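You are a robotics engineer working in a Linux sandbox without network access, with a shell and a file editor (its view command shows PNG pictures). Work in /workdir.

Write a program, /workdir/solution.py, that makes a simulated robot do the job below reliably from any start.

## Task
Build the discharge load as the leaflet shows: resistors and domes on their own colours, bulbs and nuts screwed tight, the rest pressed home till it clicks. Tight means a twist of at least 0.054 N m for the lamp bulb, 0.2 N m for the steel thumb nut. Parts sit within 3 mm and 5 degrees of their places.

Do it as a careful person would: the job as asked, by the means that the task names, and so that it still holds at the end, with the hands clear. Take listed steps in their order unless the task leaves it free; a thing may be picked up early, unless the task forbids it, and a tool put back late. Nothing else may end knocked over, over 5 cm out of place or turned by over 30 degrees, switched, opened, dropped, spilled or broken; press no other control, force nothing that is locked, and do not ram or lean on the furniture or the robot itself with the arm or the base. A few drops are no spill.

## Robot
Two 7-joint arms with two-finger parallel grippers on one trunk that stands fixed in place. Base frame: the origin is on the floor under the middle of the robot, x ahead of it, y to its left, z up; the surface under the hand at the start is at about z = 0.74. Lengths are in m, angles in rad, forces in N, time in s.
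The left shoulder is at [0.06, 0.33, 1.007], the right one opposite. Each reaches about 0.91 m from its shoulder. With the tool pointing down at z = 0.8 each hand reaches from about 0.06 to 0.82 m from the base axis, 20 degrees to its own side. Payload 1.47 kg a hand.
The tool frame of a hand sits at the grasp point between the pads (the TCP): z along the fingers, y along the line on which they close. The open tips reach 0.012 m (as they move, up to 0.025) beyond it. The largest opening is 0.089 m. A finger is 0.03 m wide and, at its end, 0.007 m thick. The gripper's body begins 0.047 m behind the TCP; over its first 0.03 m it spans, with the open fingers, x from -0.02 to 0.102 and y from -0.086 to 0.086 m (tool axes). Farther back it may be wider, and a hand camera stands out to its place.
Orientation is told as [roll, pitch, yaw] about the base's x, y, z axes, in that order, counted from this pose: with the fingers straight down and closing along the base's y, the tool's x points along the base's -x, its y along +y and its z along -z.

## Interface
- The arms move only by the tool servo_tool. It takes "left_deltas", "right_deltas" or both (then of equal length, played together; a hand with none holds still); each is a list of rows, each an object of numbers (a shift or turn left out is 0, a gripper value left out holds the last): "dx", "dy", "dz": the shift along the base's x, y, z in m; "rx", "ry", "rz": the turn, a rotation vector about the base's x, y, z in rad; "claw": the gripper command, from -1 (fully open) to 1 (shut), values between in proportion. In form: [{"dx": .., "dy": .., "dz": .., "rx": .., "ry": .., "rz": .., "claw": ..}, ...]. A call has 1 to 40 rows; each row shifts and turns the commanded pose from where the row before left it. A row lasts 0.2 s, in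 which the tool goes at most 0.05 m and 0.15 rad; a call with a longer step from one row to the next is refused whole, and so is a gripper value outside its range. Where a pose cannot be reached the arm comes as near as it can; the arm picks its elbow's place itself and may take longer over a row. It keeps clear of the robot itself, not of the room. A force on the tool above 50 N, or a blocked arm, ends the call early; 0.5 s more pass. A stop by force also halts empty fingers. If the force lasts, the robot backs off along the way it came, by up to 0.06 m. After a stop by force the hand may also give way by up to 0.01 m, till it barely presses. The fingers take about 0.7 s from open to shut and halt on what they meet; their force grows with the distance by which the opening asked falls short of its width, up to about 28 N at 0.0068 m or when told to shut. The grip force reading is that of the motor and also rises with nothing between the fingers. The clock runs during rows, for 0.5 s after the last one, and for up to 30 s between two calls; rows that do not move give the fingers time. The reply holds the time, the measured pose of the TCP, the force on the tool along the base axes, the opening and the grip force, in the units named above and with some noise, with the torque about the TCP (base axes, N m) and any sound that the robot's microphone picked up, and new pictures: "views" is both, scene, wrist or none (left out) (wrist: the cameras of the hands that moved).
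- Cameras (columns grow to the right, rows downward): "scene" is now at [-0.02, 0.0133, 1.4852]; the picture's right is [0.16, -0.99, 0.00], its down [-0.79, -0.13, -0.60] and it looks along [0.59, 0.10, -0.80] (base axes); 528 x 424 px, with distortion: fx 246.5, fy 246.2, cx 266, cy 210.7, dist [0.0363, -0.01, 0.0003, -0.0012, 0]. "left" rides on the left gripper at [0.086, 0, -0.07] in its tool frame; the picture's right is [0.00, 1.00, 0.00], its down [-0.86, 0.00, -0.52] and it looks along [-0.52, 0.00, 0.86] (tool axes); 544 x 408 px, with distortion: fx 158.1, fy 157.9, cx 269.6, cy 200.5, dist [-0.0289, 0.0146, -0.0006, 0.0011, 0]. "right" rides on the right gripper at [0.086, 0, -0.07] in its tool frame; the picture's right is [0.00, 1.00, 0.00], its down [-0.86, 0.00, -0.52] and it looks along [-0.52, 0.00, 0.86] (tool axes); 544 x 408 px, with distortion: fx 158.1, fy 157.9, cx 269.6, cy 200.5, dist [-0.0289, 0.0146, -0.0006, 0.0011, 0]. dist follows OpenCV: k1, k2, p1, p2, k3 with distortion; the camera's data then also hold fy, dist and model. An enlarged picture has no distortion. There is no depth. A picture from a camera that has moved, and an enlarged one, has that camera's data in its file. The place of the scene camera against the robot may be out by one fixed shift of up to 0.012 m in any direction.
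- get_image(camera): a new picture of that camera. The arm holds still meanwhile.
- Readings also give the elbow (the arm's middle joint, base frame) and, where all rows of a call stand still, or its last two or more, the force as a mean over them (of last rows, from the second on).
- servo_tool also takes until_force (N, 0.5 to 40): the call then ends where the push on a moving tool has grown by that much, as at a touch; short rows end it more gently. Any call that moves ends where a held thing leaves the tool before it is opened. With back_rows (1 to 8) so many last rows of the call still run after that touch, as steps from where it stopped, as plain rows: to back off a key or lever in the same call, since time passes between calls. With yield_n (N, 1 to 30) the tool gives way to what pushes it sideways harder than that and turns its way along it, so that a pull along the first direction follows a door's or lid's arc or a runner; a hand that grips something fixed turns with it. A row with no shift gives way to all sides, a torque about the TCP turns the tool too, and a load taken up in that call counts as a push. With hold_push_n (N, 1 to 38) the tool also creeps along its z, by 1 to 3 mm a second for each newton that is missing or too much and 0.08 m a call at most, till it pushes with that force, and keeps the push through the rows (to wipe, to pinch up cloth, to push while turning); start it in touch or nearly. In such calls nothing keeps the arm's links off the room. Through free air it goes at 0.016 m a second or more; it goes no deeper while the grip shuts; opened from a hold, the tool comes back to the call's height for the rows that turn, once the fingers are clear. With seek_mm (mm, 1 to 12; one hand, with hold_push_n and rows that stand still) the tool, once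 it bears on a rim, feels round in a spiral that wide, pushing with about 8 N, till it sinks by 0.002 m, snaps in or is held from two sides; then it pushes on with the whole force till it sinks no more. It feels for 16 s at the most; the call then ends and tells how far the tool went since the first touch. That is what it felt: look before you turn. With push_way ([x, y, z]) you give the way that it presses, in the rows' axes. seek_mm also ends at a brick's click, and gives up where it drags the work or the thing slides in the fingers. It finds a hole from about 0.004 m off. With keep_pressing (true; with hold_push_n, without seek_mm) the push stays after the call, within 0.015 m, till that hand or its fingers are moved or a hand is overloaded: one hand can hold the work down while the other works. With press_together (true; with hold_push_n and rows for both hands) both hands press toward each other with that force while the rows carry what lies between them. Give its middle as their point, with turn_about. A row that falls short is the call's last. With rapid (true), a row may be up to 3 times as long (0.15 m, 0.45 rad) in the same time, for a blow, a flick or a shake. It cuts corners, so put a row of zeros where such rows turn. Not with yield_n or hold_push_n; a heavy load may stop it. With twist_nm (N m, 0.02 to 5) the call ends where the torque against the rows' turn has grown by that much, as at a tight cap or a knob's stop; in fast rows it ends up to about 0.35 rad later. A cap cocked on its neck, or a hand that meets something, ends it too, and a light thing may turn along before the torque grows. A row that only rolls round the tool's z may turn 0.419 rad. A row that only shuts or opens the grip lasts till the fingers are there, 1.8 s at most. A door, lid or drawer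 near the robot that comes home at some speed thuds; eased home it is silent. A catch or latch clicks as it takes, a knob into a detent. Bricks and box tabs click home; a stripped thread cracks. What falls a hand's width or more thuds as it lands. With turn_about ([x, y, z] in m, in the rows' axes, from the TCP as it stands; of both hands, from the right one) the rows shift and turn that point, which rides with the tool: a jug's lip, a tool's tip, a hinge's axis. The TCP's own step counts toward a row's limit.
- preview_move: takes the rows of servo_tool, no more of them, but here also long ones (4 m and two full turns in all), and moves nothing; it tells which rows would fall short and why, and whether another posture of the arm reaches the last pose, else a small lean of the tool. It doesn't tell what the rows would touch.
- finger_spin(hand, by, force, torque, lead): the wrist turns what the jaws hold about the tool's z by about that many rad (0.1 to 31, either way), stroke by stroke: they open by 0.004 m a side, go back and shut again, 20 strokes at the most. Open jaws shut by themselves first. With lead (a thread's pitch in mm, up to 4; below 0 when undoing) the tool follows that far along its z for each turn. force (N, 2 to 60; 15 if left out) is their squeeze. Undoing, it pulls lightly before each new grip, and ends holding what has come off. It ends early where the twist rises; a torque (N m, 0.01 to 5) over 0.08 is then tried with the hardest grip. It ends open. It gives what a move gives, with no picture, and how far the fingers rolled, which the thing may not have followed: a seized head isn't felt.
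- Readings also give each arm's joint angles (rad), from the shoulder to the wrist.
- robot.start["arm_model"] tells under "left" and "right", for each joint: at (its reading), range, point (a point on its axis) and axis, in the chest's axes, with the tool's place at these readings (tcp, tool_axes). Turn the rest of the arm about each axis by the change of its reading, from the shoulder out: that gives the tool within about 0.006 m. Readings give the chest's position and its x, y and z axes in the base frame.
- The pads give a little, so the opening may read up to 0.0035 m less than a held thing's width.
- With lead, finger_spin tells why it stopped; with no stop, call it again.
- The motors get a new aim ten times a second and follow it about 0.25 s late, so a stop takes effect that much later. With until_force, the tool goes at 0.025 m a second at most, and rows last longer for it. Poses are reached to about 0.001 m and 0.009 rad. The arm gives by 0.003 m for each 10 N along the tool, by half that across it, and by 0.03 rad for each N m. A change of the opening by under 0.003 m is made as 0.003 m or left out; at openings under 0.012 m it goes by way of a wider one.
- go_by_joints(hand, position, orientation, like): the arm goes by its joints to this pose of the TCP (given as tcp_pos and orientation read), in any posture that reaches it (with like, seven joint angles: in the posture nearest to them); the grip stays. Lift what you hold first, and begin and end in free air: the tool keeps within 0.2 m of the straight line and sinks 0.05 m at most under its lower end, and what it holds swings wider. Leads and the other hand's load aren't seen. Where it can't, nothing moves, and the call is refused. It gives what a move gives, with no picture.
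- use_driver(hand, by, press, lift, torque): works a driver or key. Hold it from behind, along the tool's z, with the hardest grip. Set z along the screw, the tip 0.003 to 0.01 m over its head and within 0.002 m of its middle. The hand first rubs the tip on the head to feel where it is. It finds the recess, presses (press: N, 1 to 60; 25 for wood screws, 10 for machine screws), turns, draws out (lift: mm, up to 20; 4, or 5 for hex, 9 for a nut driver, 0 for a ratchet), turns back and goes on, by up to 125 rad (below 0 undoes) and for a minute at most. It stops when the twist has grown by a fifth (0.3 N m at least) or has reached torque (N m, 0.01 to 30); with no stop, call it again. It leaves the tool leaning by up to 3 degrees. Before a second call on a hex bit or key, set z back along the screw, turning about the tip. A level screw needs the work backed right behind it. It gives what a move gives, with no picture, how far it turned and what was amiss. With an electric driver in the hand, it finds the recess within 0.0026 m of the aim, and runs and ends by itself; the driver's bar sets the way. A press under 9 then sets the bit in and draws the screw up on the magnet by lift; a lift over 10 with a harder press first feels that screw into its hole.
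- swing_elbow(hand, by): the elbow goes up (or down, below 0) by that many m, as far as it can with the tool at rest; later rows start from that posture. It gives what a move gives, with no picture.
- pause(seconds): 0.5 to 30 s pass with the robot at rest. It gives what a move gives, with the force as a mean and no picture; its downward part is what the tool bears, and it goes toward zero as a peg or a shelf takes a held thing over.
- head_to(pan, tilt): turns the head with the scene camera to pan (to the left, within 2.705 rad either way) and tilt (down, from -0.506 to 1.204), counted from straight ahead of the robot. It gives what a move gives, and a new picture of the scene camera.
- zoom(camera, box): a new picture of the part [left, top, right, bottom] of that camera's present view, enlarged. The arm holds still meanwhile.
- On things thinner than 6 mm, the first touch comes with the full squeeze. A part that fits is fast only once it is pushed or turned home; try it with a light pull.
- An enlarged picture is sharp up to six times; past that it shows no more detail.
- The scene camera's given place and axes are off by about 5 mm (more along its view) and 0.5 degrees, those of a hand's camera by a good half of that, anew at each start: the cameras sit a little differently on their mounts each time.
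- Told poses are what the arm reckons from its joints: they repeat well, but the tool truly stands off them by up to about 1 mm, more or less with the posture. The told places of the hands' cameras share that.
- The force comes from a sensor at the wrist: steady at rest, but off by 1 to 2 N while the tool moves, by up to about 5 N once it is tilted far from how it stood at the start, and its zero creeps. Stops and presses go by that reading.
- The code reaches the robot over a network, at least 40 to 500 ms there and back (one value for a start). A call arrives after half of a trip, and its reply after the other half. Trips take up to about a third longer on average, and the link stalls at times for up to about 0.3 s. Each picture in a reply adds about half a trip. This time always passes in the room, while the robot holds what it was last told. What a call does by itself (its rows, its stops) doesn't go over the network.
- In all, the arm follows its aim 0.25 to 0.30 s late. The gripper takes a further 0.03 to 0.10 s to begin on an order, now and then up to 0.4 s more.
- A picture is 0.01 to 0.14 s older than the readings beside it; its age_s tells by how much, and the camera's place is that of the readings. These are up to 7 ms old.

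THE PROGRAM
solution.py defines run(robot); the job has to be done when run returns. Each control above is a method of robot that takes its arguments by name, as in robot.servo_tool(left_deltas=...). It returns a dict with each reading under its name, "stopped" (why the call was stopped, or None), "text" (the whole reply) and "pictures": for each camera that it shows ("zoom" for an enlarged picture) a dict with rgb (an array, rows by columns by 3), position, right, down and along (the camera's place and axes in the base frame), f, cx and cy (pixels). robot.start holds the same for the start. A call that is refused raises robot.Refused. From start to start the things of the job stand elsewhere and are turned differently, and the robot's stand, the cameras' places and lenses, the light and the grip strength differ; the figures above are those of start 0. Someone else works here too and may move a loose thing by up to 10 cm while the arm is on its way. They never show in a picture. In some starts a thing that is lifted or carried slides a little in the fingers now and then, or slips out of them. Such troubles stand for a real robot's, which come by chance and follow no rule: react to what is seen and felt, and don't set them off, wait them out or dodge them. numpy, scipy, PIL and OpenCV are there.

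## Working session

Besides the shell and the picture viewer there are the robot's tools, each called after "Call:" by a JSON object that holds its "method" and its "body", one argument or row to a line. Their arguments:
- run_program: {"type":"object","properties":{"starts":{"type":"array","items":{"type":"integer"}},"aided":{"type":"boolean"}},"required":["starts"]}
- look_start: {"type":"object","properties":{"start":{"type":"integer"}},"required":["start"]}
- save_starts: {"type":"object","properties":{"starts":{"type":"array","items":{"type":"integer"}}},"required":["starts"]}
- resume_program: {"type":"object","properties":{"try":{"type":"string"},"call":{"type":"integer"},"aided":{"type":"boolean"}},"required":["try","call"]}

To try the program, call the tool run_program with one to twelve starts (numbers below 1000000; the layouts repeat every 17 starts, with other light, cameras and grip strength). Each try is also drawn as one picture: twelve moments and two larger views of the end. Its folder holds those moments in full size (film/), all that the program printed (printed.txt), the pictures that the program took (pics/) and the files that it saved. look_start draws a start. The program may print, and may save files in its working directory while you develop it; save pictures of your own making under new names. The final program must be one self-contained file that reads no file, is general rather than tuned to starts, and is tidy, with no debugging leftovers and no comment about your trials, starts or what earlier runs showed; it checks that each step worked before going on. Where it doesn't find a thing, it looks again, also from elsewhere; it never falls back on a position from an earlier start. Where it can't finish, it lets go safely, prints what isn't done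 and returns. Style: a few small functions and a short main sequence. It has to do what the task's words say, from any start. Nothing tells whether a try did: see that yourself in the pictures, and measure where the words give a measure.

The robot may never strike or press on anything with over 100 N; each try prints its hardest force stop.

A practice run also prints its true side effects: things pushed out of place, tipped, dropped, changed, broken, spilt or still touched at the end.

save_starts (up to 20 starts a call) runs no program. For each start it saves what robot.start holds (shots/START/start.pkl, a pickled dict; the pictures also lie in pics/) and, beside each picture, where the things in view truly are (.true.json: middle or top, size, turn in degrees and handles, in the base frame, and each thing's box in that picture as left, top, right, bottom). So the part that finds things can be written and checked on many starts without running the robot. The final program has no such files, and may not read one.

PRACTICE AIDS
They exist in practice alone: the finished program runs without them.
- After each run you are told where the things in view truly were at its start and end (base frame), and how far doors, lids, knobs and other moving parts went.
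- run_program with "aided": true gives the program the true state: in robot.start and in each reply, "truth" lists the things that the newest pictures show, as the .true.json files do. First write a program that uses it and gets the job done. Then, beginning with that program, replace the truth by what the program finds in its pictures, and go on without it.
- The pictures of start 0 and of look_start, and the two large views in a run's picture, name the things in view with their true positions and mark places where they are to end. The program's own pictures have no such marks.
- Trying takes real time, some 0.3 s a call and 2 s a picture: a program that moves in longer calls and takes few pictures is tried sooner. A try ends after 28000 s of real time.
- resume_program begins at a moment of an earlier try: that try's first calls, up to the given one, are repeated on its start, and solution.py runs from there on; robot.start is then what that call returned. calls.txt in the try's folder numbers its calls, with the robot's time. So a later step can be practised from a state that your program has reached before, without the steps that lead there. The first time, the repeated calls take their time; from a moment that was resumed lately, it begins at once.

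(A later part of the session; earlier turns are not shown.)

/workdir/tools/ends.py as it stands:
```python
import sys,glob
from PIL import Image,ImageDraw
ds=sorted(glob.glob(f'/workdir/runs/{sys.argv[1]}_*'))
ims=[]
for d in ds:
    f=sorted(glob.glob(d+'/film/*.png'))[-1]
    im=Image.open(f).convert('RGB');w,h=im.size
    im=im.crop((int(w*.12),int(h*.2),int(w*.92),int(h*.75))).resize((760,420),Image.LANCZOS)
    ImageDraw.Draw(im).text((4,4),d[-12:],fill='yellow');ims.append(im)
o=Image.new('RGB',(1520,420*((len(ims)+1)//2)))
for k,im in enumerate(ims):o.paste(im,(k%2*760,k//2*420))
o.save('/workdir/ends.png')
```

View /workdir/ends.png

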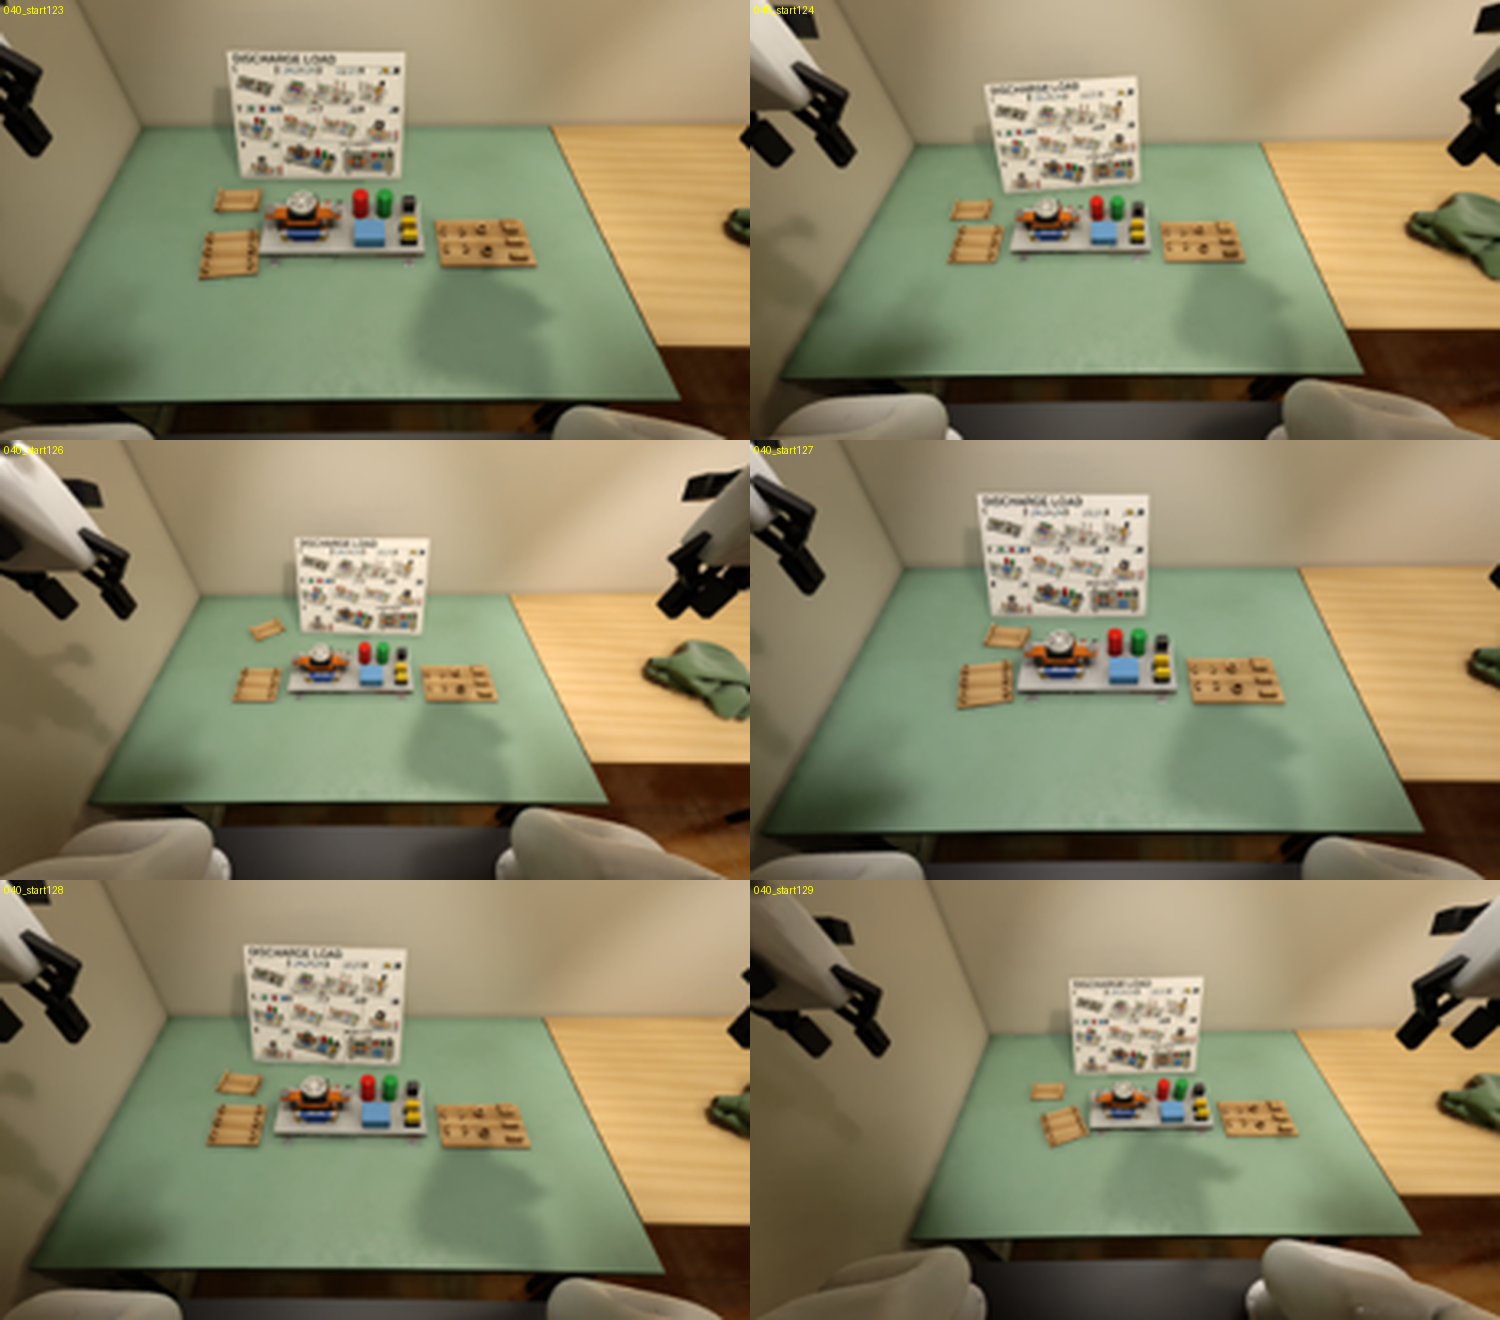

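Call:
{"method": "run_program", "body": {
  "starts": [130,131,132,134,135]
}}

```text
start 130: the program ran to its end; ended at 1942 s after 824 calls; force stops 0; side effects: none; picture: runs/041_start130/film.png
truly, at the start (base frame, m): fan bridge middle [0.689, 0.409, 0.761], turned -98.0 degrees; green power resistor middle [0.465, 0.213, 0.749], turned 5.0 degrees; brown power resistor middle [0.436, 0.515, 0.749], turned 171.0 degrees; blue power resistor middle [0.596, 0.583, 0.749], turned -18.0 degrees; cooling fan middle [0.584, 0.485, 0.752], turned -71.0 degrees; fan guard middle [0.343, 0.408, 0.748], turned -43.0 degrees; cartridge fuse middle [0.455, 0.055, 0.747], turned -121.0 degrees; lamp bulb middle [0.488, -0.344, 0.751], turned -134.0 degrees; red lamp dome middle [0.89, -0.162, 0.758], turned 2.0 degrees; link plug middle [0.389, -0.206, 0.746], turned 156.0 degrees; steel thumb nut middle [0.703, -0.293, 0.746], turned 85.0 degrees; cartridge fuse middle [0.447, -0.123, 0.747], turned -138.0 degrees; lamp bulb middle [0.651, -0.44, 0.751], turned 133.0 degrees; green lamp dome middle [0.532, -0.408, 0.758], turned -14.0 degrees; link plug middle [0.738, -0.391, 0.746], turned 176.0 degrees; steel thumb nut middle [0.877, -0.273, 0.746], turned -165.0 degrees
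truly, at the end (base frame, m): fan bridge middle [0.603, 0.173, 0.812], turned 90.0 degrees; green power resistor middle [0.637, 0.172, 0.779], turned -90.0 degrees; brown power resistor middle [0.603, 0.172, 0.779], turned 90.0 degrees; blue power resistor middle [0.569, 0.172, 0.779], turned -90.0 degrees; cooling fan middle [0.603, 0.173, 0.825], turned -90.0 degrees; fan guard middle [0.603, 0.173, 0.839], turned -72.0 degrees; cartridge fuse middle [0.584, 0.024, 0.78], turned -90.0 degrees; lamp bulb middle [0.647, 0.045, 0.794], turned -143.0 degrees; red lamp dome middle [0.647, 0.045, 0.797], turned -177.0 degrees; link plug middle [0.591, -0.063, 0.783], turned 90.0 degrees; steel thumb nut middle [0.603, 0.1, 0.818], turned 131.0 degrees; cartridge fuse middle [0.554, 0.024, 0.78], turned -90.0 degrees; lamp bulb middle [0.647, -0.011, 0.794], turned -132.0 degrees; green lamp dome middle [0.647, -0.011, 0.797], turned -165.0 degrees; link plug middle [0.553, -0.063, 0.783], turned 90.0 degrees; steel thumb nut middle [0.603, 0.244, 0.818], turned -133.0 degrees

start 131: the program ran to its end; ended at 1883 s after 846 calls; force stops 0; side effects: none; picture: runs/041_start131/film.png
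truly, at the start (base frame, m): fan bridge middle [0.696, 0.335, 0.761], turned -94.0 degrees; green power resistor middle [0.434, 0.219, 0.749], turned -16.0 degrees; brown power resistor middle [0.439, 0.029, 0.749], turned 169.0 degrees; blue power resistor middle [0.477, 0.087, 0.749], turned -19.0 degrees; cooling fan middle [0.344, 0.385, 0.752], turned 44.0 degrees; fan guard middle [0.789, 0.482, 0.748], turned -105.0 degrees; cartridge fuse middle [0.429, -0.018, 0.747], turned -21.0 degrees; lamp bulb middle [0.687, -0.228, 0.751], turned -65.0 degrees; red lamp dome middle [0.69, -0.368, 0.769], turned -90.0 degrees; link plug middle [0.558, -0.307, 0.754], turned -32.0 degrees; steel thumb nut middle [0.815, -0.242, 0.746], turned 76.0 degrees; cartridge fuse middle [0.692, -0.417, 0.747], turned 166.0 degrees; lamp bulb middle [0.419, -0.093, 0.751], turned -95.0 degrees; green lamp dome middle [0.902, -0.315, 0.758], turned 48.0 degrees; link plug middle [0.686, -0.173, 0.746], turned -92.0 degrees; steel thumb nut middle [0.647, -0.468, 0.746], turned 38.0 degrees
truly, at the end (base frame, m): fan bridge middle [0.603, 0.122, 0.812], turned 91.0 degrees; green power resistor middle [0.637, 0.121, 0.779], turned -90.0 degrees; brown power resistor middle [0.603, 0.121, 0.779], turned 90.0 degrees; blue power resistor middle [0.569, 0.121, 0.779], turned -90.0 degrees; cooling fan middle [0.603, 0.122, 0.825], turned 0.0 degrees; fan guard middle [0.603, 0.122, 0.839], turned -115.0 degrees; cartridge fuse middle [0.584, -0.025, 0.781], turned -90.0 degrees; lamp bulb middle [0.647, -0.005, 0.794], turned -86.0 degrees; red lamp dome middle [0.647, -0.005, 0.797], turned 15.0 degrees; link plug middle [0.553, -0.113, 0.783], turned 90.0 degrees; steel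 thumb nut middle [0.603, 0.194, 0.818], turned 81.0 degrees; cartridge fuse middle [0.554, -0.025, 0.78], turned 90.0 degrees; lamp bulb middle [0.647, -0.061, 0.794], turned 163.0 degrees; green lamp dome middle [0.647, -0.061, 0.797], turned -75.0 degrees; link plug middle [0.591, -0.113, 0.783], turned 90.0 degrees; steel thumb nut middle [0.603, 0.05, 0.818], turned 97.0 degrees

start 132: the program ran to its end; ended at 1893 s after 837 calls; force stops 0; side effects: none; picture: runs/041_start132/film.png
truly, at the start (base frame, m): fan bridge middle [0.695, 0.32, 0.761], turned -81.0 degrees; green power resistor middle [0.633, 0.508, 0.749], turned -54.0 degrees; brown power resistor middle [0.458, 0.413, 0.749], turned -103.0 degrees; blue power resistor middle [0.423, 0.125, 0.749], turned -47.0 degrees; cooling fan middle [0.546, 0.485, 0.752], turned 88.0 degrees; fan guard middle [0.4, 0.24, 0.748], turned 79.0 degrees; cartridge fuse middle [0.49, -0.399, 0.747], turned 109.0 degrees; lamp bulb middle [0.668, -0.231, 0.751], turned -75.0 degrees; red lamp dome middle [0.75, -0.276, 0.758], turned 149.0 degrees; link plug middle [0.556, -0.478, 0.746], turned 18.0 degrees; steel thumb nut middle [0.442, -0.089, 0.746], turned -22.0 degrees; cartridge fuse middle [0.736, -0.006, 0.747], turned -75.0 degrees; lamp bulb middle [0.382, -0.275, 0.751], turned 14.0 degrees; green lamp dome middle [0.754, -0.463, 0.758], turned 90.0 degrees; link plug middle [0.764, -0.346, 0.746], turned 58.0 degrees; steel thumb nut middle [0.826, -0.21, 0.746], turned 152.0 degrees
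truly, at the end (base frame, m): fan bridge middle [0.604, 0.122, 0.812], turned -90.0 degrees; green power resistor middle [0.637, 0.121, 0.779], turned -90.0 degrees; brown power resistor middle [0.603, 0.121, 0.779], turned 90.0 degrees; blue power resistor middle [0.569, 0.122, 0.779], turned -90.0 degrees; cooling fan middle [0.604, 0.122, 0.825], turned 90.0 degrees; fan guard middle [0.604, 0.122, 0.839], turned 63.0 degrees; cartridge fuse middle [0.584, -0.025, 0.78], turned 90.0 degrees; lamp bulb middle [0.647, -0.005, 0.794], turned -98.0 degrees; red lamp dome middle [0.647, -0.005, 0.797], turned -170.0 degrees; link plug middle [0.591, -0.113, 0.784], turned 90.0 degrees; steel thumb nut middle [0.603, 0.05, 0.818], turned 10.0 degrees; lamp bulb middle [0.647, -0.061, 0.794], turned 153.0 degrees; green lamp dome middle [0.647, -0.061, 0.797], turned -91.0 degrees; link plug middle [0.553, -0.113, 0.783], turned 90.0 degrees; steel thumb nut middle [0.603, 0.194, 0.818], turned 176.0 degrees; plug-in relay middle [0.647, -0.118, 0.784], turned -90.0 degrees

start 134: the program ran to its end; ended at 1798 s after 823 calls; force stops 0; side effects: none; picture: runs/041_start134/film.png
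truly, at the start (base frame, m): fan bridge middle [0.704, 0.306, 0.761], turned -100.0 degrees; green power resistor middle [0.45, 0.113, 0.749], turned 6.0 degrees; brown power resistor middle [0.667, 0.464, 0.749], turned -170.0 degrees; blue power resistor middle [0.58, 0.233, 0.757], turned -47.0 degrees; cooling fan middle [0.525, 0.443, 0.752], turned 93.0 degrees; fan guard middle [0.348, 0.206, 0.748], turned 33.0 degrees; cartridge fuse middle [0.483, 0.064, 0.747], turned 42.0 degrees; lamp bulb middle [0.555, -0.21, 0.751], turned 91.0 degrees; red lamp dome middle [0.91, -0.258, 0.758], turned 131.0 degrees; link plug middle [0.703, -0.375, 0.746], turned -7.0 degrees; steel thumb nut middle [0.728, -0.26, 0.746], turned 89.0 degrees; cartridge fuse middle [0.436, -0.41, 0.747], turned 74.0 degrees; lamp bulb middle [0.831, -0.414, 0.751], turned 165.0 degrees; green lamp dome middle [0.76, -0.527, 0.758], turned -137.0 degrees; link plug middle [0.836, -0.323, 0.746], turned 31.0 degrees; steel thumb nut middle [0.529, -0.519, 0.746], turned 175.0 degrees
truly, at the end (base frame, m): fan bridge middle [0.603, 0.071, 0.812], turned 90.0 degrees; green power resistor middle [0.637, 0.072, 0.779], turned -90.0 degrees; brown power resistor middle [0.603, 0.071, 0.779], turned 90.0 degrees; blue power resistor middle [0.569, 0.071, 0.779], turned -90.0 degrees; cooling fan middle [0.603, 0.071, 0.825], turned 90.0 degrees; fan guard middle [0.603, 0.071, 0.839], turned 14.0 degrees; cartridge fuse middle [0.584, -0.075, 0.78], turned 90.0 degrees; lamp bulb middle [0.647, -0.111, 0.794], turned -132.0 degrees; red lamp dome middle [0.647, -0.055, 0.797], turned -130.0 degrees; link plug middle [0.591, -0.163, 0.783], turned 90.0 degrees; steel thumb nut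 middle [0.603, 0.144, 0.818], turned 112.0 degrees; cartridge fuse middle [0.554, -0.075, 0.78], turned 90.0 degrees; lamp bulb middle [0.647, -0.055, 0.794], turned -76.0 degrees; green lamp dome middle [0.647, -0.111, 0.797], turned -90.0 degrees; link plug middle [0.553, -0.163, 0.783], turned 90.0 degrees; steel thumb nut middle [0.603, 0.0, 0.818], turned -125.0 degrees

start 135: the program ran to its end; ended at 1910 s after 841 calls; force stops 0; side effects: none; picture: runs/041_start135/film.png
truly, at the start (base frame, m): fan bridge middle [0.72, 0.429, 0.761], turned -81.0 degrees; green power resistor middle [0.391, 0.459, 0.749], turned -61.0 degrees; brown power resistor middle [0.517, 0.277, 0.749], turned -24.0 degrees; blue power resistor middle [0.689, 0.581, 0.749], turned 166.0 degrees; cooling fan middle [0.522, 0.637, 0.752], turned -172.0 degrees; fan guard middle [0.903, 0.343, 0.748], turned 138.0 degrees; cartridge fuse middle [0.518, 0.148, 0.747], turned 179.0 degrees; lamp bulb middle [0.431, 0.015, 0.751], turned -84.0 degrees; red lamp dome middle [0.46, -0.371, 0.758], turned -11.0 degrees; link plug middle [0.689, -0.173, 0.754], turned 101.0 degrees; steel thumb nut middle [0.842, -0.322, 0.746], turned 35.0 degrees; cartridge fuse middle [0.827, -0.232, 0.747], turned -25.0 degrees; lamp bulb middle [0.6, -0.361, 0.751], turned 111.0 degrees; green lamp dome middle [0.779, -0.358, 0.758], turned -65.0 degrees; link plug middle [0.753, -0.19, 0.746], turned 41.0 degrees; steel thumb nut middle [0.468, -0.259, 0.746], turned -50.0 degrees
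truly, at the end (base frame, m): fan bridge middle [0.653, 0.222, 0.812], turned -90.0 degrees; green power resistor middle [0.687, 0.222, 0.779], turned -90.0 degrees; brown power resistor middle [0.653, 0.222, 0.779], turned -90.0 degrees; blue power resistor middle [0.619, 0.222, 0.779], turned 90.0 degrees; cooling fan middle [0.653, 0.222, 0.825], turned -90.0 degrees; fan guard middle [0.653, 0.222, 0.839], turned 136.0 degrees; cartridge fuse middle [0.634, 0.074, 0.78], turned -90.0 degrees; lamp bulb middle [0.697, 0.095, 0.794], turned 109.0 degrees; red lamp dome middle [0.697, 0.095, 0.797], turned 122.0 degrees; link plug middle [0.603, -0.013, 0.783], turned 90.0 degrees; steel thumb nut middle [0.653, 0.294, 0.818], turned 61.0 degrees; cartridge fuse middle [0.604, 0.075, 0.78], turned 90.0 degrees; lamp bulb middle [0.697, 0.039, 0.794], turned -163.0 degrees; green lamp dome middle [0.697, 0.039, 0.797], turned -78.0 degrees; link plug middle [0.641, -0.013, 0.783], turned 90.0 degrees; steel thumb nut middle [0.653, 0.15, 0.818], turned -11.0 degrees
```

```bash
cd /workdir && sed -n 1,470p solution.py
```

```text
"""Builds the discharge load in the order of its leaflet.

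The head camera finds the board and the parts by their colours and outlines. For each part a grasp is chosen that suits
both the place where it lies and its seat; where there is none, the part is first laid aside or pushed into the open.
The hand's camera checks the part on the mat, in the fingers and in its seat, where it is pressed home till it clicks or
screwed tight. A part that was moved or has slipped is looked for again.
"""
import collections
import functools
import itertools

import cv2
import numpy as np
from scipy.optimize import least_squares
from scipy.spatial import ConvexHull
from scipy.spatial.transform import Rotation

MM = 0.001
DEG = np.pi / 180
TABLE = 0.74
X, Y, Z = np.eye(3)
DOWN = np.diag([-1.0, 1.0, -1.0, 1.0])


# ---------------------------------------------------------------- poses (4 x 4 matrices)

def shift(x=0.0, y=0.0, z=0.0):
    pose = np.eye(4)
    pose[:3, 3] = x, y, z
    return pose


def turn(vector):
    pose = np.eye(4)
    pose[:3, :3] = cv2.Rodrigues(np.asarray(vector, float))[0]
    return pose


def inverse(pose):
    return np.linalg.inv(pose)


def apply(pose, points):
    return np.asarray(points) @ pose[:3, :3].T + pose[:3, 3]


def unit(vectors):
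    return vectors / (np.linalg.norm(vectors, axis=-1, keepdims=True) + 1e-12)


def turn_between(first, second):
    return Rotation.from_matrix(second[:3, :3] @ first[:3, :3].T).as_rotvec()


def angle(first, second):
    return np.arccos(np.clip(unit(first) @ unit(second), -1, 1))


def apart(first, second, lever=0.01):
    """How far two poses are from each other, with their turn counted at about this lever."""
    return np.linalg.norm((first - second) * (lever, lever, lever, 1))


def swung(pose, yaw):
    """The pose turned about the upright through its own place."""
    return nudged(pose, (0, 0, 0, 0, 0, yaw))


def at_height(pose, other):
    """The pose raised or lowered to the height of the other."""
    return shift(z=(other - pose)[2, 3]) @ pose


def nudged(pose, values):
    """The pose shifted by the first three values and turned in its place by the next three."""
    return shift(*(pose[:3, 3] + values[:3])) @ turn(values[3:6]) @ shift(*-pose[:3, 3]) @ pose


def first(pair):
    return pair[0]


# ---------------------------------------------------------------- arm kinematics

class Arm:
    """Joint angles for poses, and where the links are. The link sizes come from the robot's own arm model."""

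    def __init__(self, model, chest):
        self.axes, self.points = unit(np.array(model["axis"])), np.array(model["point"]) + chest
        self.tool = shift(*(model["tcp"] + chest))
        self.tool[:3, :3] = Rotation.from_matrix(np.transpose(model["tool_axes"])).as_matrix()
        self.limits = np.array(model["range"])
        upright = self.frames(-np.array([model["at"]]))[0]
        self.axes = np.round([frame[:3, :3] @ axis for frame, axis in zip(upright, self.axes)])
        self.points = np.array([apply(frame, point) for frame, point in zip(upright, self.points)])
        self.tool = upright[6] @ self.tool
        self.shoulder = self.points[1]

    def frames(self, postures):
        """How each link has moved from the posture with all joints at zero."""
        moved, frames = np.eye(4), []
        for axis, point, angles in zip(self.axes, self.points, np.transpose(postures)):
            joint = np.tile(np.eye(4), (len(angles), 1, 1))
            joint[:, :3, :3] = Rotation.from_rotvec(np.outer(angles, axis)).as_matrix()
            joint[:, :3, 3] = point - joint[:, :3, :3] @ point
            moved = moved @ joint
            frames.append(moved)
        return np.stack(frames, 1)

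    def postures(self, pose, margin=0.06):
        """The postures that reach a pose, found in closed form for a sweep of the last joint."""
        last = np.arange(self.limits[6, 0] + margin, self.limits[6, 1] - margin, 0.03)
        hand = pose @ inverse(self.tool) @ self.frames(np.outer(-last, np.eye(7)[6]))[:, 6]
        reach = hand[:, :3, :3] @ self.points[5] + hand[:, :3, 3] - self.shoulder
        upper, lower = self.points[3] - self.shoulder, self.points[5] - self.points[3]
        with np.errstate(invalid="ignore"):
            bend = np.arccos((np.sum(reach ** 2, 1) - upper @ upper - lower @ lower)
                             / (2 * np.linalg.norm(upper) * np.linalg.norm(lower)))
            elbow = bend + np.arctan2(upper[0], upper[2]) - np.arctan2(lower[0], lower[2])
            slope = np.arctan2(upper[0] + lower[0] * np.cos(elbow) + lower[2] * np.sin(elbow),
                               upper[2] - lower[0] * np.sin(elbow) + lower[2] * np.cos(elbow))
            line, pitch_axis, lean = unit(reach), hand[:, :3, 1], (elbow - slope)[:, None]
            along = np.sum(line * pitch_axis, 1, keepdims=True)
            across = unit(pitch_axis - along * line)
            share = -along / np.sqrt(1 - along ** 2) / np.tan(lean)
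            rest = np.sqrt(1 - share ** 2) * np.cross(across, line)
        found = []
        for inward in (share * across + rest, share * across - rest):
            hinge = np.cross(line, inward)
            forearm = line * np.cos(lean) + inward * np.sin(lean)
            upper_arm = line * np.cos(slope)[:, None] - inward * np.sin(slope)[:, None]
            for side in (1, -1):
                swivel = side * unit(np.cross(Z, upper_arm))
                chain = [Y, Z, swivel, upper_arm, hinge, forearm, pitch_axis, hand[:, :3, 2]]
                angles = [np.arctan2(np.sum(np.cross(a, b) * axis, 1), np.sum(a * b, 1))
                          for a, axis, b in zip(chain, chain[1:], chain[2:])]
                found.append(np.column_stack([np.transpose(angles) * self.axes[:6].sum(1), last]))
        found = np.concatenate(found)
        return found[np.all((found >= self.limits[:, 0] + margin) & (found <= self.limits[:, 1] - margin), 1)]


# ---------------------------------------------------------------- shapes made of convex solids

def box(colour, size, heights, at=(0, 0), corner=0.0):
    """An upright box; sizes in mm."""
    sweep = np.linspace(0, np.pi / 2, 5 if corner else 1)
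    arc = np.array(size) / 2 - corner + corner * np.column_stack([np.cos(sweep), np.sin(sweep)])
    return colour, np.array([(at[0] + sx * x, at[1] + sy * y, z)
                             for x, y in arc for sx in (-1, 1) for sy in (-1, 1) for z in heights])


def bevelled(colour, size, heights, bevel):
    """An upright box with all its edges taken off."""
    (length, width), (low, high) = size, heights
    return colour, np.vstack([box(colour, (length - 2 * x, width - 2 * y), (low + z, high - z))[1]
                              for x, y, z in bevel * (1 - np.eye(3))])


def lathe(colour, profile, at=(0, 0), sides=28):
    """An upright round solid from (radius, height) pairs in mm."""
    sweep = np.arange(sides) * 2 * np.pi / sides
    return colour, np.array([(at[0] + r * np.cos(a), at[1] + r * np.sin(a), z) for r, z in profile for a in sweep])


def rod(colour, radius, heights, at=(0, 0), sides=28):
    return lathe(colour, [(radius, z) for z in heights], at, sides)


def along_y(solid):
    return solid[0], solid[1][:, [0, 2, 1]]


def flat(height):
    """The heights of a mark or a hole drawn on a face."""
    return height - 0.02, height + 0.02


def thinned(rows, most):
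    return rows[np.linspace(0, len(rows) - 1, most).astype(int)] if len(rows) > most else rows


class Shape:
    """Coloured convex solids, with points sampled on their faces and edges. A later solid covers an earlier one.

    What lies less than `relief` mm under a face still shows.
    """

    def __init__(self, solids, step=1.5, relief=0.1):
        self.relief = np.float32(relief * MM)
        self.colours = [colour for colour, _ in solids]
        self.hulls = [ConvexHull(points * MM) for _, points in solids]
        planes = [np.unique(hull.equations.round(7), axis=0) for hull in self.hulls]
        self.planes = np.concatenate(planes).astype(np.float32)
        self.firsts = np.cumsum([0] + [len(p) for p in planes[:-1]])
        self.corners = np.concatenate([hull.points for hull in self.hulls])
        self.radius = np.linalg.norm(self.corners, axis=1).max()
        self.edges = self.exposed([self.edge_samples(hull, step * MM) for hull in self.hulls])
        self.faces = self.exposed([self.face_samples(hull, 1.5 * step * MM) for hull in self.hulls], covered=True)
        self.colour = self.colours[0]
        self.thickness, self.girth, _ = np.sort(np.ptp(self.corners, axis=0))
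        self.mean_section = ConvexHull(self.corners).area / 4

    @staticmethod
    def edge_samples(hull, step):
        """Rows of point, direction and the normals of the two faces that meet there."""
        rows = []
        for face, (corners, others) in enumerate(zip(hull.simplices, hull.neighbors)):
            for k, other in enumerate(others):
                first, second = hull.equations[[face, other], :3]
                a, b = hull.points[np.delete(corners, k)]
                length = np.linalg.norm(b - a)
                if other > face and first @ second < 0.9999 and length > 0.3 * MM:
                    count = int(np.ceil(length / step))
                    rows += [[*(a + (b - a) * (i + 0.5) / count), *(b - a) / length, *first, *second]
                             for i in range(count)]
        return np.array(rows)

    @staticmethod
    def face_samples(hull, step):
        """Rows of point and normal, evenly spread."""
        a, b, c = hull.points[hull.simplices].transpose(1, 0, 2)
        areas = np.cumsum(np.linalg.norm(np.cross(b - a, c - a), axis=1)) / 2
        face = np.searchsorted(areas, np.arange(0, areas[-1], step ** 2))
        u, v = np.sort(np.outer(np.arange(len(face)) + 1, [0.75488, 0.56984]) % 1).T[..., None]
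        return np.hstack([a[face] * u + b[face] * (v - u) + c[face] * (1 - v), hull.equations[face, :3]])

    def exposed(self, samples, covered=False):
        """The samples that lie inside no other solid, each with the number of its solid in the last column."""
        kept = []
        for number, rows in enumerate(samples):
            depth = self.distances(rows[:, :3])
            hidden = (depth < -self.relief).any(1) | (covered & (depth[:, number + 1:] < 0.05 * MM).any(1))
            kept.append(np.column_stack([rows, np.full(len(rows), number)])[~hidden])
        return np.concatenate(kept)

    def distances(self, points):
        """How far each point is outside each solid, at least; below zero inside."""
        beyond = np.float32(points) @ self.planes[:, :3].T + self.planes[:, 3]
        return np.maximum.reduceat(beyond, self.firsts, axis=1)

    def hides(self, points, eye):
        """Which points the shape hides from the eye."""
        beyond = np.float32(points) @ self.planes[:, :3].T + (self.planes[:, 3] + self.relief)
        rate = np.float32(eye - points) @ self.planes[:, :3].T
        with np.errstate(divide="ignore", invalid="ignore"):
            crossing = -beyond / rate
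        enters = np.maximum.reduceat(np.where(rate < 0, crossing, 0), self.firsts, axis=1)
        leaves = np.minimum.reduceat(np.where(rate >= 0, crossing, 1), self.firsts, axis=1)
        return (enters < leaves).any(1)

    def outline(self, eye, most=3000):
        """The samples of the edges that show from the eye: silhouettes and sharp creases."""
        sight = eye - self.edges[:, :3]
        first, second = (np.sum(self.edges[:, k:k + 3] * sight, 1) > 0 for k in (6, 9))
        sharp = np.sum(self.edges[:, 6:9] * self.edges[:, 9:12], 1) < 0.3
        edges = thinned(self.edges[(first != second) | (first & sharp)], most)
        return edges[~self.hides(edges[:, :3], eye)]

    def surface(self, eye, most):
        """The samples of the faces that show from the eye, thinned out where they are seen at a slant."""
        facing = np.sum(self.faces[:, 3:6] * unit(eye - self.faces[:, :3]), 1)
        faces = thinned(self.faces[facing > 0.1 + 0.9 * (np.arange(len(facing)) * 0.618 % 1)], most)
        return faces[~self.hides(faces[:, :3], eye)]


# ---------------------------------------------------------------- the hand's shape, in mm along the tool's axes

WIDEST = 0.089


def tip_reach(width):
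    """How far the finger tips are beyond the TCP; the fingers swing on links 55 mm long."""
    return np.sqrt(0.055 ** 2 - (width / 2 - 0.009) ** 2) - 0.030


def slab(*sections):
    """A solid through rectangles, each given as (x from, x to, y from, y to, z)."""
    return "black", np.array([(x, y, z) for *xs, y0, y1, z in sections for x in xs for y in (y0, y1)], float)


def finger_solids(width, side):
    y, z = side * width / MM / 2, tip_reach(width) / MM
    return [slab((-15, 15, y, y + side * 7, z), (-15, 15, y, y + side * 7, z - 40)),
            slab((-15, 15, y + side * 5, y + side * 12, z - 12), (-15, 15, y + side * 5, y + side * 12, z - 40)),
            slab((-15, 15, y + side * 5, y + side * 17, z - 41), (-15, 15, side * 13, side * 27, -72)),
            slab((-8, 8, y + side * 8, y + side * 14, z - 38), (-8, 8, y + side * 14, y + side * 33, z - 57),
                 (-8, 8, side * 30, y + side * 44, z - 73), (-8, 8, side * 30, side * 50, -95))]


def hand_solids(width):
    return [*finger_solids(width, -1), *finger_solids(width, 1),
            slab((-20, 20, -46, 46, -47), (-32, 32, -52, 52, -95), (-38, 38, -44, 44, -150)),
            slab((-60, -30, -17, 17, -88), (-60, -30, -17, 17, -126)),
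            slab((30, 42, -6, 6, -130), (84, 96, -6, 6, -86)),
            slab((95, 99, -14, 14, -63), (74, 112, -14, 14, -77), (74, 112, -14, 14, -88), (86, 90, -14, 14, -102)),
            rod("white", 40, (-185, -150), sides=12)]


@functools.cache
def hand_shape(millimetres):
    return Shape(hand_solids(millimetres * MM), step=4)


# ---------------------------------------------------------------- the kit, in mm; each part stands as it is fitted

PAIR = (-1, 1)
CORNERS = list(itertools.product(PAIR, PAIR))


def cartridge(colour, radius, length, cap):
    body = rod(colour, radius - 0.3, (1 - length / 2, length / 2 - 1))
    caps = [rod("steel", radius, (s * (length / 2 - cap), s * length / 2)) for s in PAIR]
    return Shape([along_y(solid) for solid in (body, *caps)])


def dome(colour):
    return Shape([lathe(colour, [(18.4, -29), (17.9, 26.6), (14.5, 29)]), rod("shade", 16.2, flat(-29))])


def clips(colour, at, span, gap, stop, heights):
    """The two clips and end stops that hold a cartridge."""
    foot, floor, top, stop_top = heights
    x, y = at
    return [*[box(colour, (1.4, 8), (foot, top), (x + s * (gap / 2 + 0.7), y + t * span / 2)) for s, t in CORNERS],
            *[box(colour, (gap, 8), (foot, floor), (x, y + s * span / 2)) for s in PAIR],
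            *[box(colour, (8, 1.4), (foot, stop_top), (x, y + s * stop)) for s in PAIR]]


def relay_socket(colour, heights, x, y):
    return [box(colour, (32, 34), heights, (x, y)),
            *[box(None, (2, 24), flat(heights[1]), (x + s * 8, y)) for s in PAIR]]


def plug_socket(colour, heights, x, y):
    return [box(colour, (16, 38), heights, (x, y), 3),
            *[rod(None, 2.25, flat(heights[1]), (x, y + s * 9.5), 12) for s in PAIR]]


def lamp_socket(colour, at):
    return [rod(colour, 20, (22, 28), at), rod("white", 15, (28, 36.4), at), rod("white", 10.9, (36.4, 43.2), at),
            rod(None, 7.3, flat(43.2), at)]


BOARD = Shape([
    box("grey", (149, 369), (0, 22)),
    *[box("steel", (22, 23), (0, 3), (s * 85.5, t * 150)) for s, t in CORNERS],
    *[rod("steel", 4.5, (3, 5.5), (s * 86, t * 150), 12) for s, t in CORNERS],
    *[box(colour, (19, 12), (6, 16), (84, y)) for colour, y in (("red", 40), ("black", 10))],
    *[box(colour, (22, 52), flat(22), (x, 85.1)) for colour, x in (("green", 34), ("brown", 0), ("blue", -34))],
    *[solid for x in (34, 0, -34) for solid in clips("brass", (x, 85.1), 88, 21, 52.2, (22, 29.8, 41, 38.7))],
    *[rod("steel", 7, (22, 67), (0, y), 6) for y in (13, 157.2)],
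    *[rod("steel", 3, (67, 86), (0, y), 12) for y in (13, 157.2)],
    *lamp_socket("red", (44, -42)), *lamp_socket("green", (44, -98)), *relay_socket("white", (22, 35), 44, -156),
    *plug_socket("black", (22, 39.2), -12, -150), *plug_socket("black", (22, 39.2), -50, -150),
    box("black", (51, 60), (22, 29), (-34, -62)),
    *[solid for x in (-19, -49) for solid in clips("brass", (x, -62), 39, 17, 27.6, (29, 33, 42, 36.5))],
], step=2.5)
PLINTH = Shape([box("grey", (147, 367), (0, 21))], step=20)
SMALL_RACK = Shape([
    box("wood", (124, 124), (0, 7.6)),
    *[solid for x in (-42, 0, 42) for solid in clips("wood", (x, 0), 92, 19.5, 52.2, (7.6, 12, 22, 22))],
], step=2.5)
LARGE_RACK = Shape([
    box("wood", (136, 210), (0, 7.6)),
    *[solid for x in (-25, 25) for solid in clips("wood", (x, 68.5), 42, 15.6, 28.3, (7.6, 12, 20, 19))],
    *[solid for x in (-31, 31) for solid in (rod("wood", 12, (7.6, 20.5), (x, 0)), rod(None, 7.3, flat(20.5), (x, 0)))],
    *relay_socket("wood", (7.6, 20.5), 44, -68.3),
    *plug_socket("wood", (7.6, 24.5), -6, -68.3), *plug_socket("wood", (7.6, 24.5), -48, -68.3),
], step=2.5)
STAND = Shape([box("wood", (72, 110), (0, 5)), *[box("wood", (72, 7.5), (5, 16), (0, s * 46)) for s in PAIR],
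               *[box("wood", (18, 7.5), (16, 22), (s * 27, t * 46)) for s, t in CORNERS]], step=2.5)
LEAFLET = Shape([("white", np.array([(x, s * 212, z) for x, z in ((-29, -50), (123, 214), (136, -50)) for s in PAIR]))],
                step=6)
FUSE = cartridge("white", 7.05, 50.6, 9.7)
BULB = Shape([lathe("white", [(6.7, -7.5), (11, 1), (11, 17.5), (9.9, 22), (7, 25), (2.5, 26.4)]),
              lathe("steel", [(2.5, -25), (6.6, -22.3), (6.6, -7.5)])], step=1.2)
PLUG = Shape([bevelled("yellow", (13, 32), (-4, 20), 1.1),
              *[rod("steel", 1.9, (-19.8, -4), (0, s * 9.5), 12) for s in PAIR]], step=1.2)
RELAY = Shape([bevelled("black", (28, 28), (-8.5, 20.5), 0.7), box("steel", (4, 22), flat(20.5)),
               *[box("brass", (0.8, 4.6), (-20.4, -8.5), (s * 8, t * 8)) for s, t in CORNERS]], step=1.2)
NUT = Shape([rod("steel", 12.3, (-2.5, 6.5)), rod("steel", 6, (-6.5, -2.5)),
             *[rod("shade", 3.2, flat(s * 6.5), sides=12) for s in PAIR]], step=1.2)
COVER = Shape([box("sky", (57.2, 66.1), (-16, 16)), box(None, (52.2, 61.2), flat(-16))], step=2)
FAN = Shape([box("black", (60, 60), (-12.5, 12.5), corner=3), rod("white", 9.6, flat(5))], step=2, relief=8)
GUARD = Shape([lathe("white", [(29.5, -2), (29.5, 7), (28.5, 8)]), rod(None, 27, (-8, -2)),
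               *[rod("grey", radius, flat(8)) for radius in (25, 21.1, 18.9, 16.1, 13.9, 11.1, 8.9)],
               rod("white", 6, flat(8))])
BRIDGE = Shape([
    box("orange", (68, 68), (-5.5, -1.2)), *[box("orange", (30, 50), (-5.5, -1.2), (0, s * 59)) for s in PAIR],
    rod(None, 26, flat(-1.2)), *[rod(None, 3.7, flat(-1.2), (0, s * 72), 12) for s in PAIR],
    *[box("orange", size, (-1.2, 5.3), (s * x, t * y)) for s, t in CORNERS
      for size, x, y in (((3.4, 11), 32.3, 24.6), ((11, 3.4), 24.6, 32.3))],
], step=2)


# ---------------------------------------------------------------- the things on the table

UPRIGHT, UPSIDE_DOWN, ON_STAND = np.eye(4), turn(Y * np.pi), shift(z=0.016)
ON_FACE, ON_SIDE, TIPPING = turn(Y * np.pi / 2), turn(X * np.pi / 2), turn(Y * 75 * DEG)
ROUND = 24


class Thing:
    """A thing with its pose (None while it is lost). It looks the same `fold` times in a turn about its axis."""

    def __init__(self, name, shape, fold=1, ways=(UPRIGHT,), axis=Z):
        self.name, self.shape, self.fold, self.ways, self.axis = name, shape, fold, ways, axis
        self.pose, self.fixed, self.score, self.false_leads = None, False, 0.0, []

    def trust(self, pose):
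        """What a sighting in this place is worth, after the close looks there that did not bear one out."""
        return 0.6 ** sum(np.linalg.norm((pose - lead)[:2, 3]) < 0.025 for lead in self.false_leads)

    def resting(self, way):
        return shift(z=TABLE - np.min(self.shape.corners @ way[2, :3])) @ way

    def rests(self, step=10):
        """The different poses in which it may lie on the table, over the origin."""
        for way in self.ways:
            period = 180 if self.axis is Y else 360 / self.fold if abs(way[2, 2]) > 0.9 else 360
            yield from (swung(self.resting(way), yaw * DEG) for yaw in np.arange(-period / 2, period / 2, step))

    def tumbles(self):
        """The thing turned every way about the origin."""
        for tilt in np.arange(0, 91 if self.axis is Y else 181, 22.5) * DEG:
            yaws = np.linspace(0, 360, int(1 + (36 if self.fold == ROUND else 18) * np.sin(tilt)), endpoint=False)
            for yaw, roll in itertools.product(yaws, np.arange(0, 360 / self.fold, 22.5)):
                yield (turn(Z * yaw * DEG) @ turn(Y * tilt) @ turn(Z * roll * DEG)
                       @ turn(np.cross(self.axis, Z) * np.pi / 2))

    def levelled(self, pose):
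        """The nearest pose in which it lies flat on the table."""
        up = pose[2, :3]
        if self.fold == ROUND:
            level = self.axis * np.sign(up @ self.axis) if abs(up @ self.axis) > 0.7 else up * (1 - self.axis)
        else:
            level = up * (np.abs(up) == np.abs(up).max())
        way = shift(*-pose[:3, 3]) @ pose @ turn(unit(np.cross(level, up)) * angle(level, up))
        return shift(*pose[:2, 3]) @ self.resting(way)

    def lookalikes(self, pose):
        """This pose, and the one that only a close look tells from it."""
        return pose, pose @ (turn(Z * np.pi / 2) if self.shape is RELAY else UPSIDE_DOWN)

    def alike(self, pose):
        """All the poses that cannot be told from this one; a round thing on its side gets one with a level axis."""
        if self.fold == ROUND and abs(pose[2, :3] @ self.axis) < 0.8:
            up, side = pose[2, :3], np.cross(self.axis, X)
            pose = pose @ turn(self.axis * np.arctan2(up @ side, up @ X))
        poses = [pose @ turn(self.axis * 2 * np.pi * k / self.fold) for k in range(self.fold)]
        return poses + [pose @ turn(Z * np.pi) for pose in poses if self.axis is Y]


class Part(Thing):
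    """A thing to be fitted: its seat on the board, how far over the seat it enters (mm), and where it can be pinched.

    It is either screwed in, or pressed home with the finger tips `spread` mm apart. When it lies upside down, it is
    turned over by setting it down in the `halfway` pose.
    """

    def __init__(self, name, seat, entry, pinches, *looks, thread=None, spread=0, halfway=ON_FACE):
        super().__init__(name, *looks)
        self.seat, self.entry = shift(*np.multiply(seat, MM)), entry * MM
        self.pinches, self.thread, self.spread, self.halfway = pinches, thread, spread * MM, halfway
        self.moves = self.pushes = self.misses = 0
        self.aims = itertools.cycle((0, 1.7, -1.7, 0, 3.2, -3.2))
        self.found, self.placed, self.clicked = None, False, False


GAP = 3 * MM
```

```bash
cd /workdir && cmp solution.py final_v2.py && wc -c runs/041_*/printed.txt && python tools/ends.py 041; for d in runs/041_*; do echo $d $(grep -c finger_spin $d/calls.txt); grep head_to $d/calls.txt | tr '\n' ';'; echo; done; grep -n 'open(\|truth\|pickle\|imwrite\|print(\|#' solution.py | grep -v -- '-----'
```

```text
0 runs/041_start130/printed.txt
0 runs/041_start131/printed.txt
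0 runs/041_start132/printed.txt
0 runs/041_start134/printed.txt
0 runs/041_start135/printed.txt
0 total
runs/041_start130 16
5 10.1 s head_to;53 83.6 s head_to;
runs/041_start131 17
6 10.0 s head_to;54 76.1 s head_to;
runs/041_start132 17
6 10.3 s head_to;54 80.0 s head_to;
runs/041_start134 15
6 9.6 s head_to;54 73.9 s head_to;
runs/041_start135 17
6 9.9 s head_to;53 77.7 s head_to;
691:# For each colour: how it looks beside the mat, and the spread of log(red / green) and of log(blue / green).
864:# Balls that cover the arm: the link that each rides on, and its place from the shoulder with all joints at zero.
988:    # Moving
1077:    # Looking
1862:        print(f"The {hand.name} hand is not clear: {trouble}")
1872:        print(f"Stopped ({trouble}). Not fitted:", ", ".join(part.name for part in bench.parts if not part.fixed))
```

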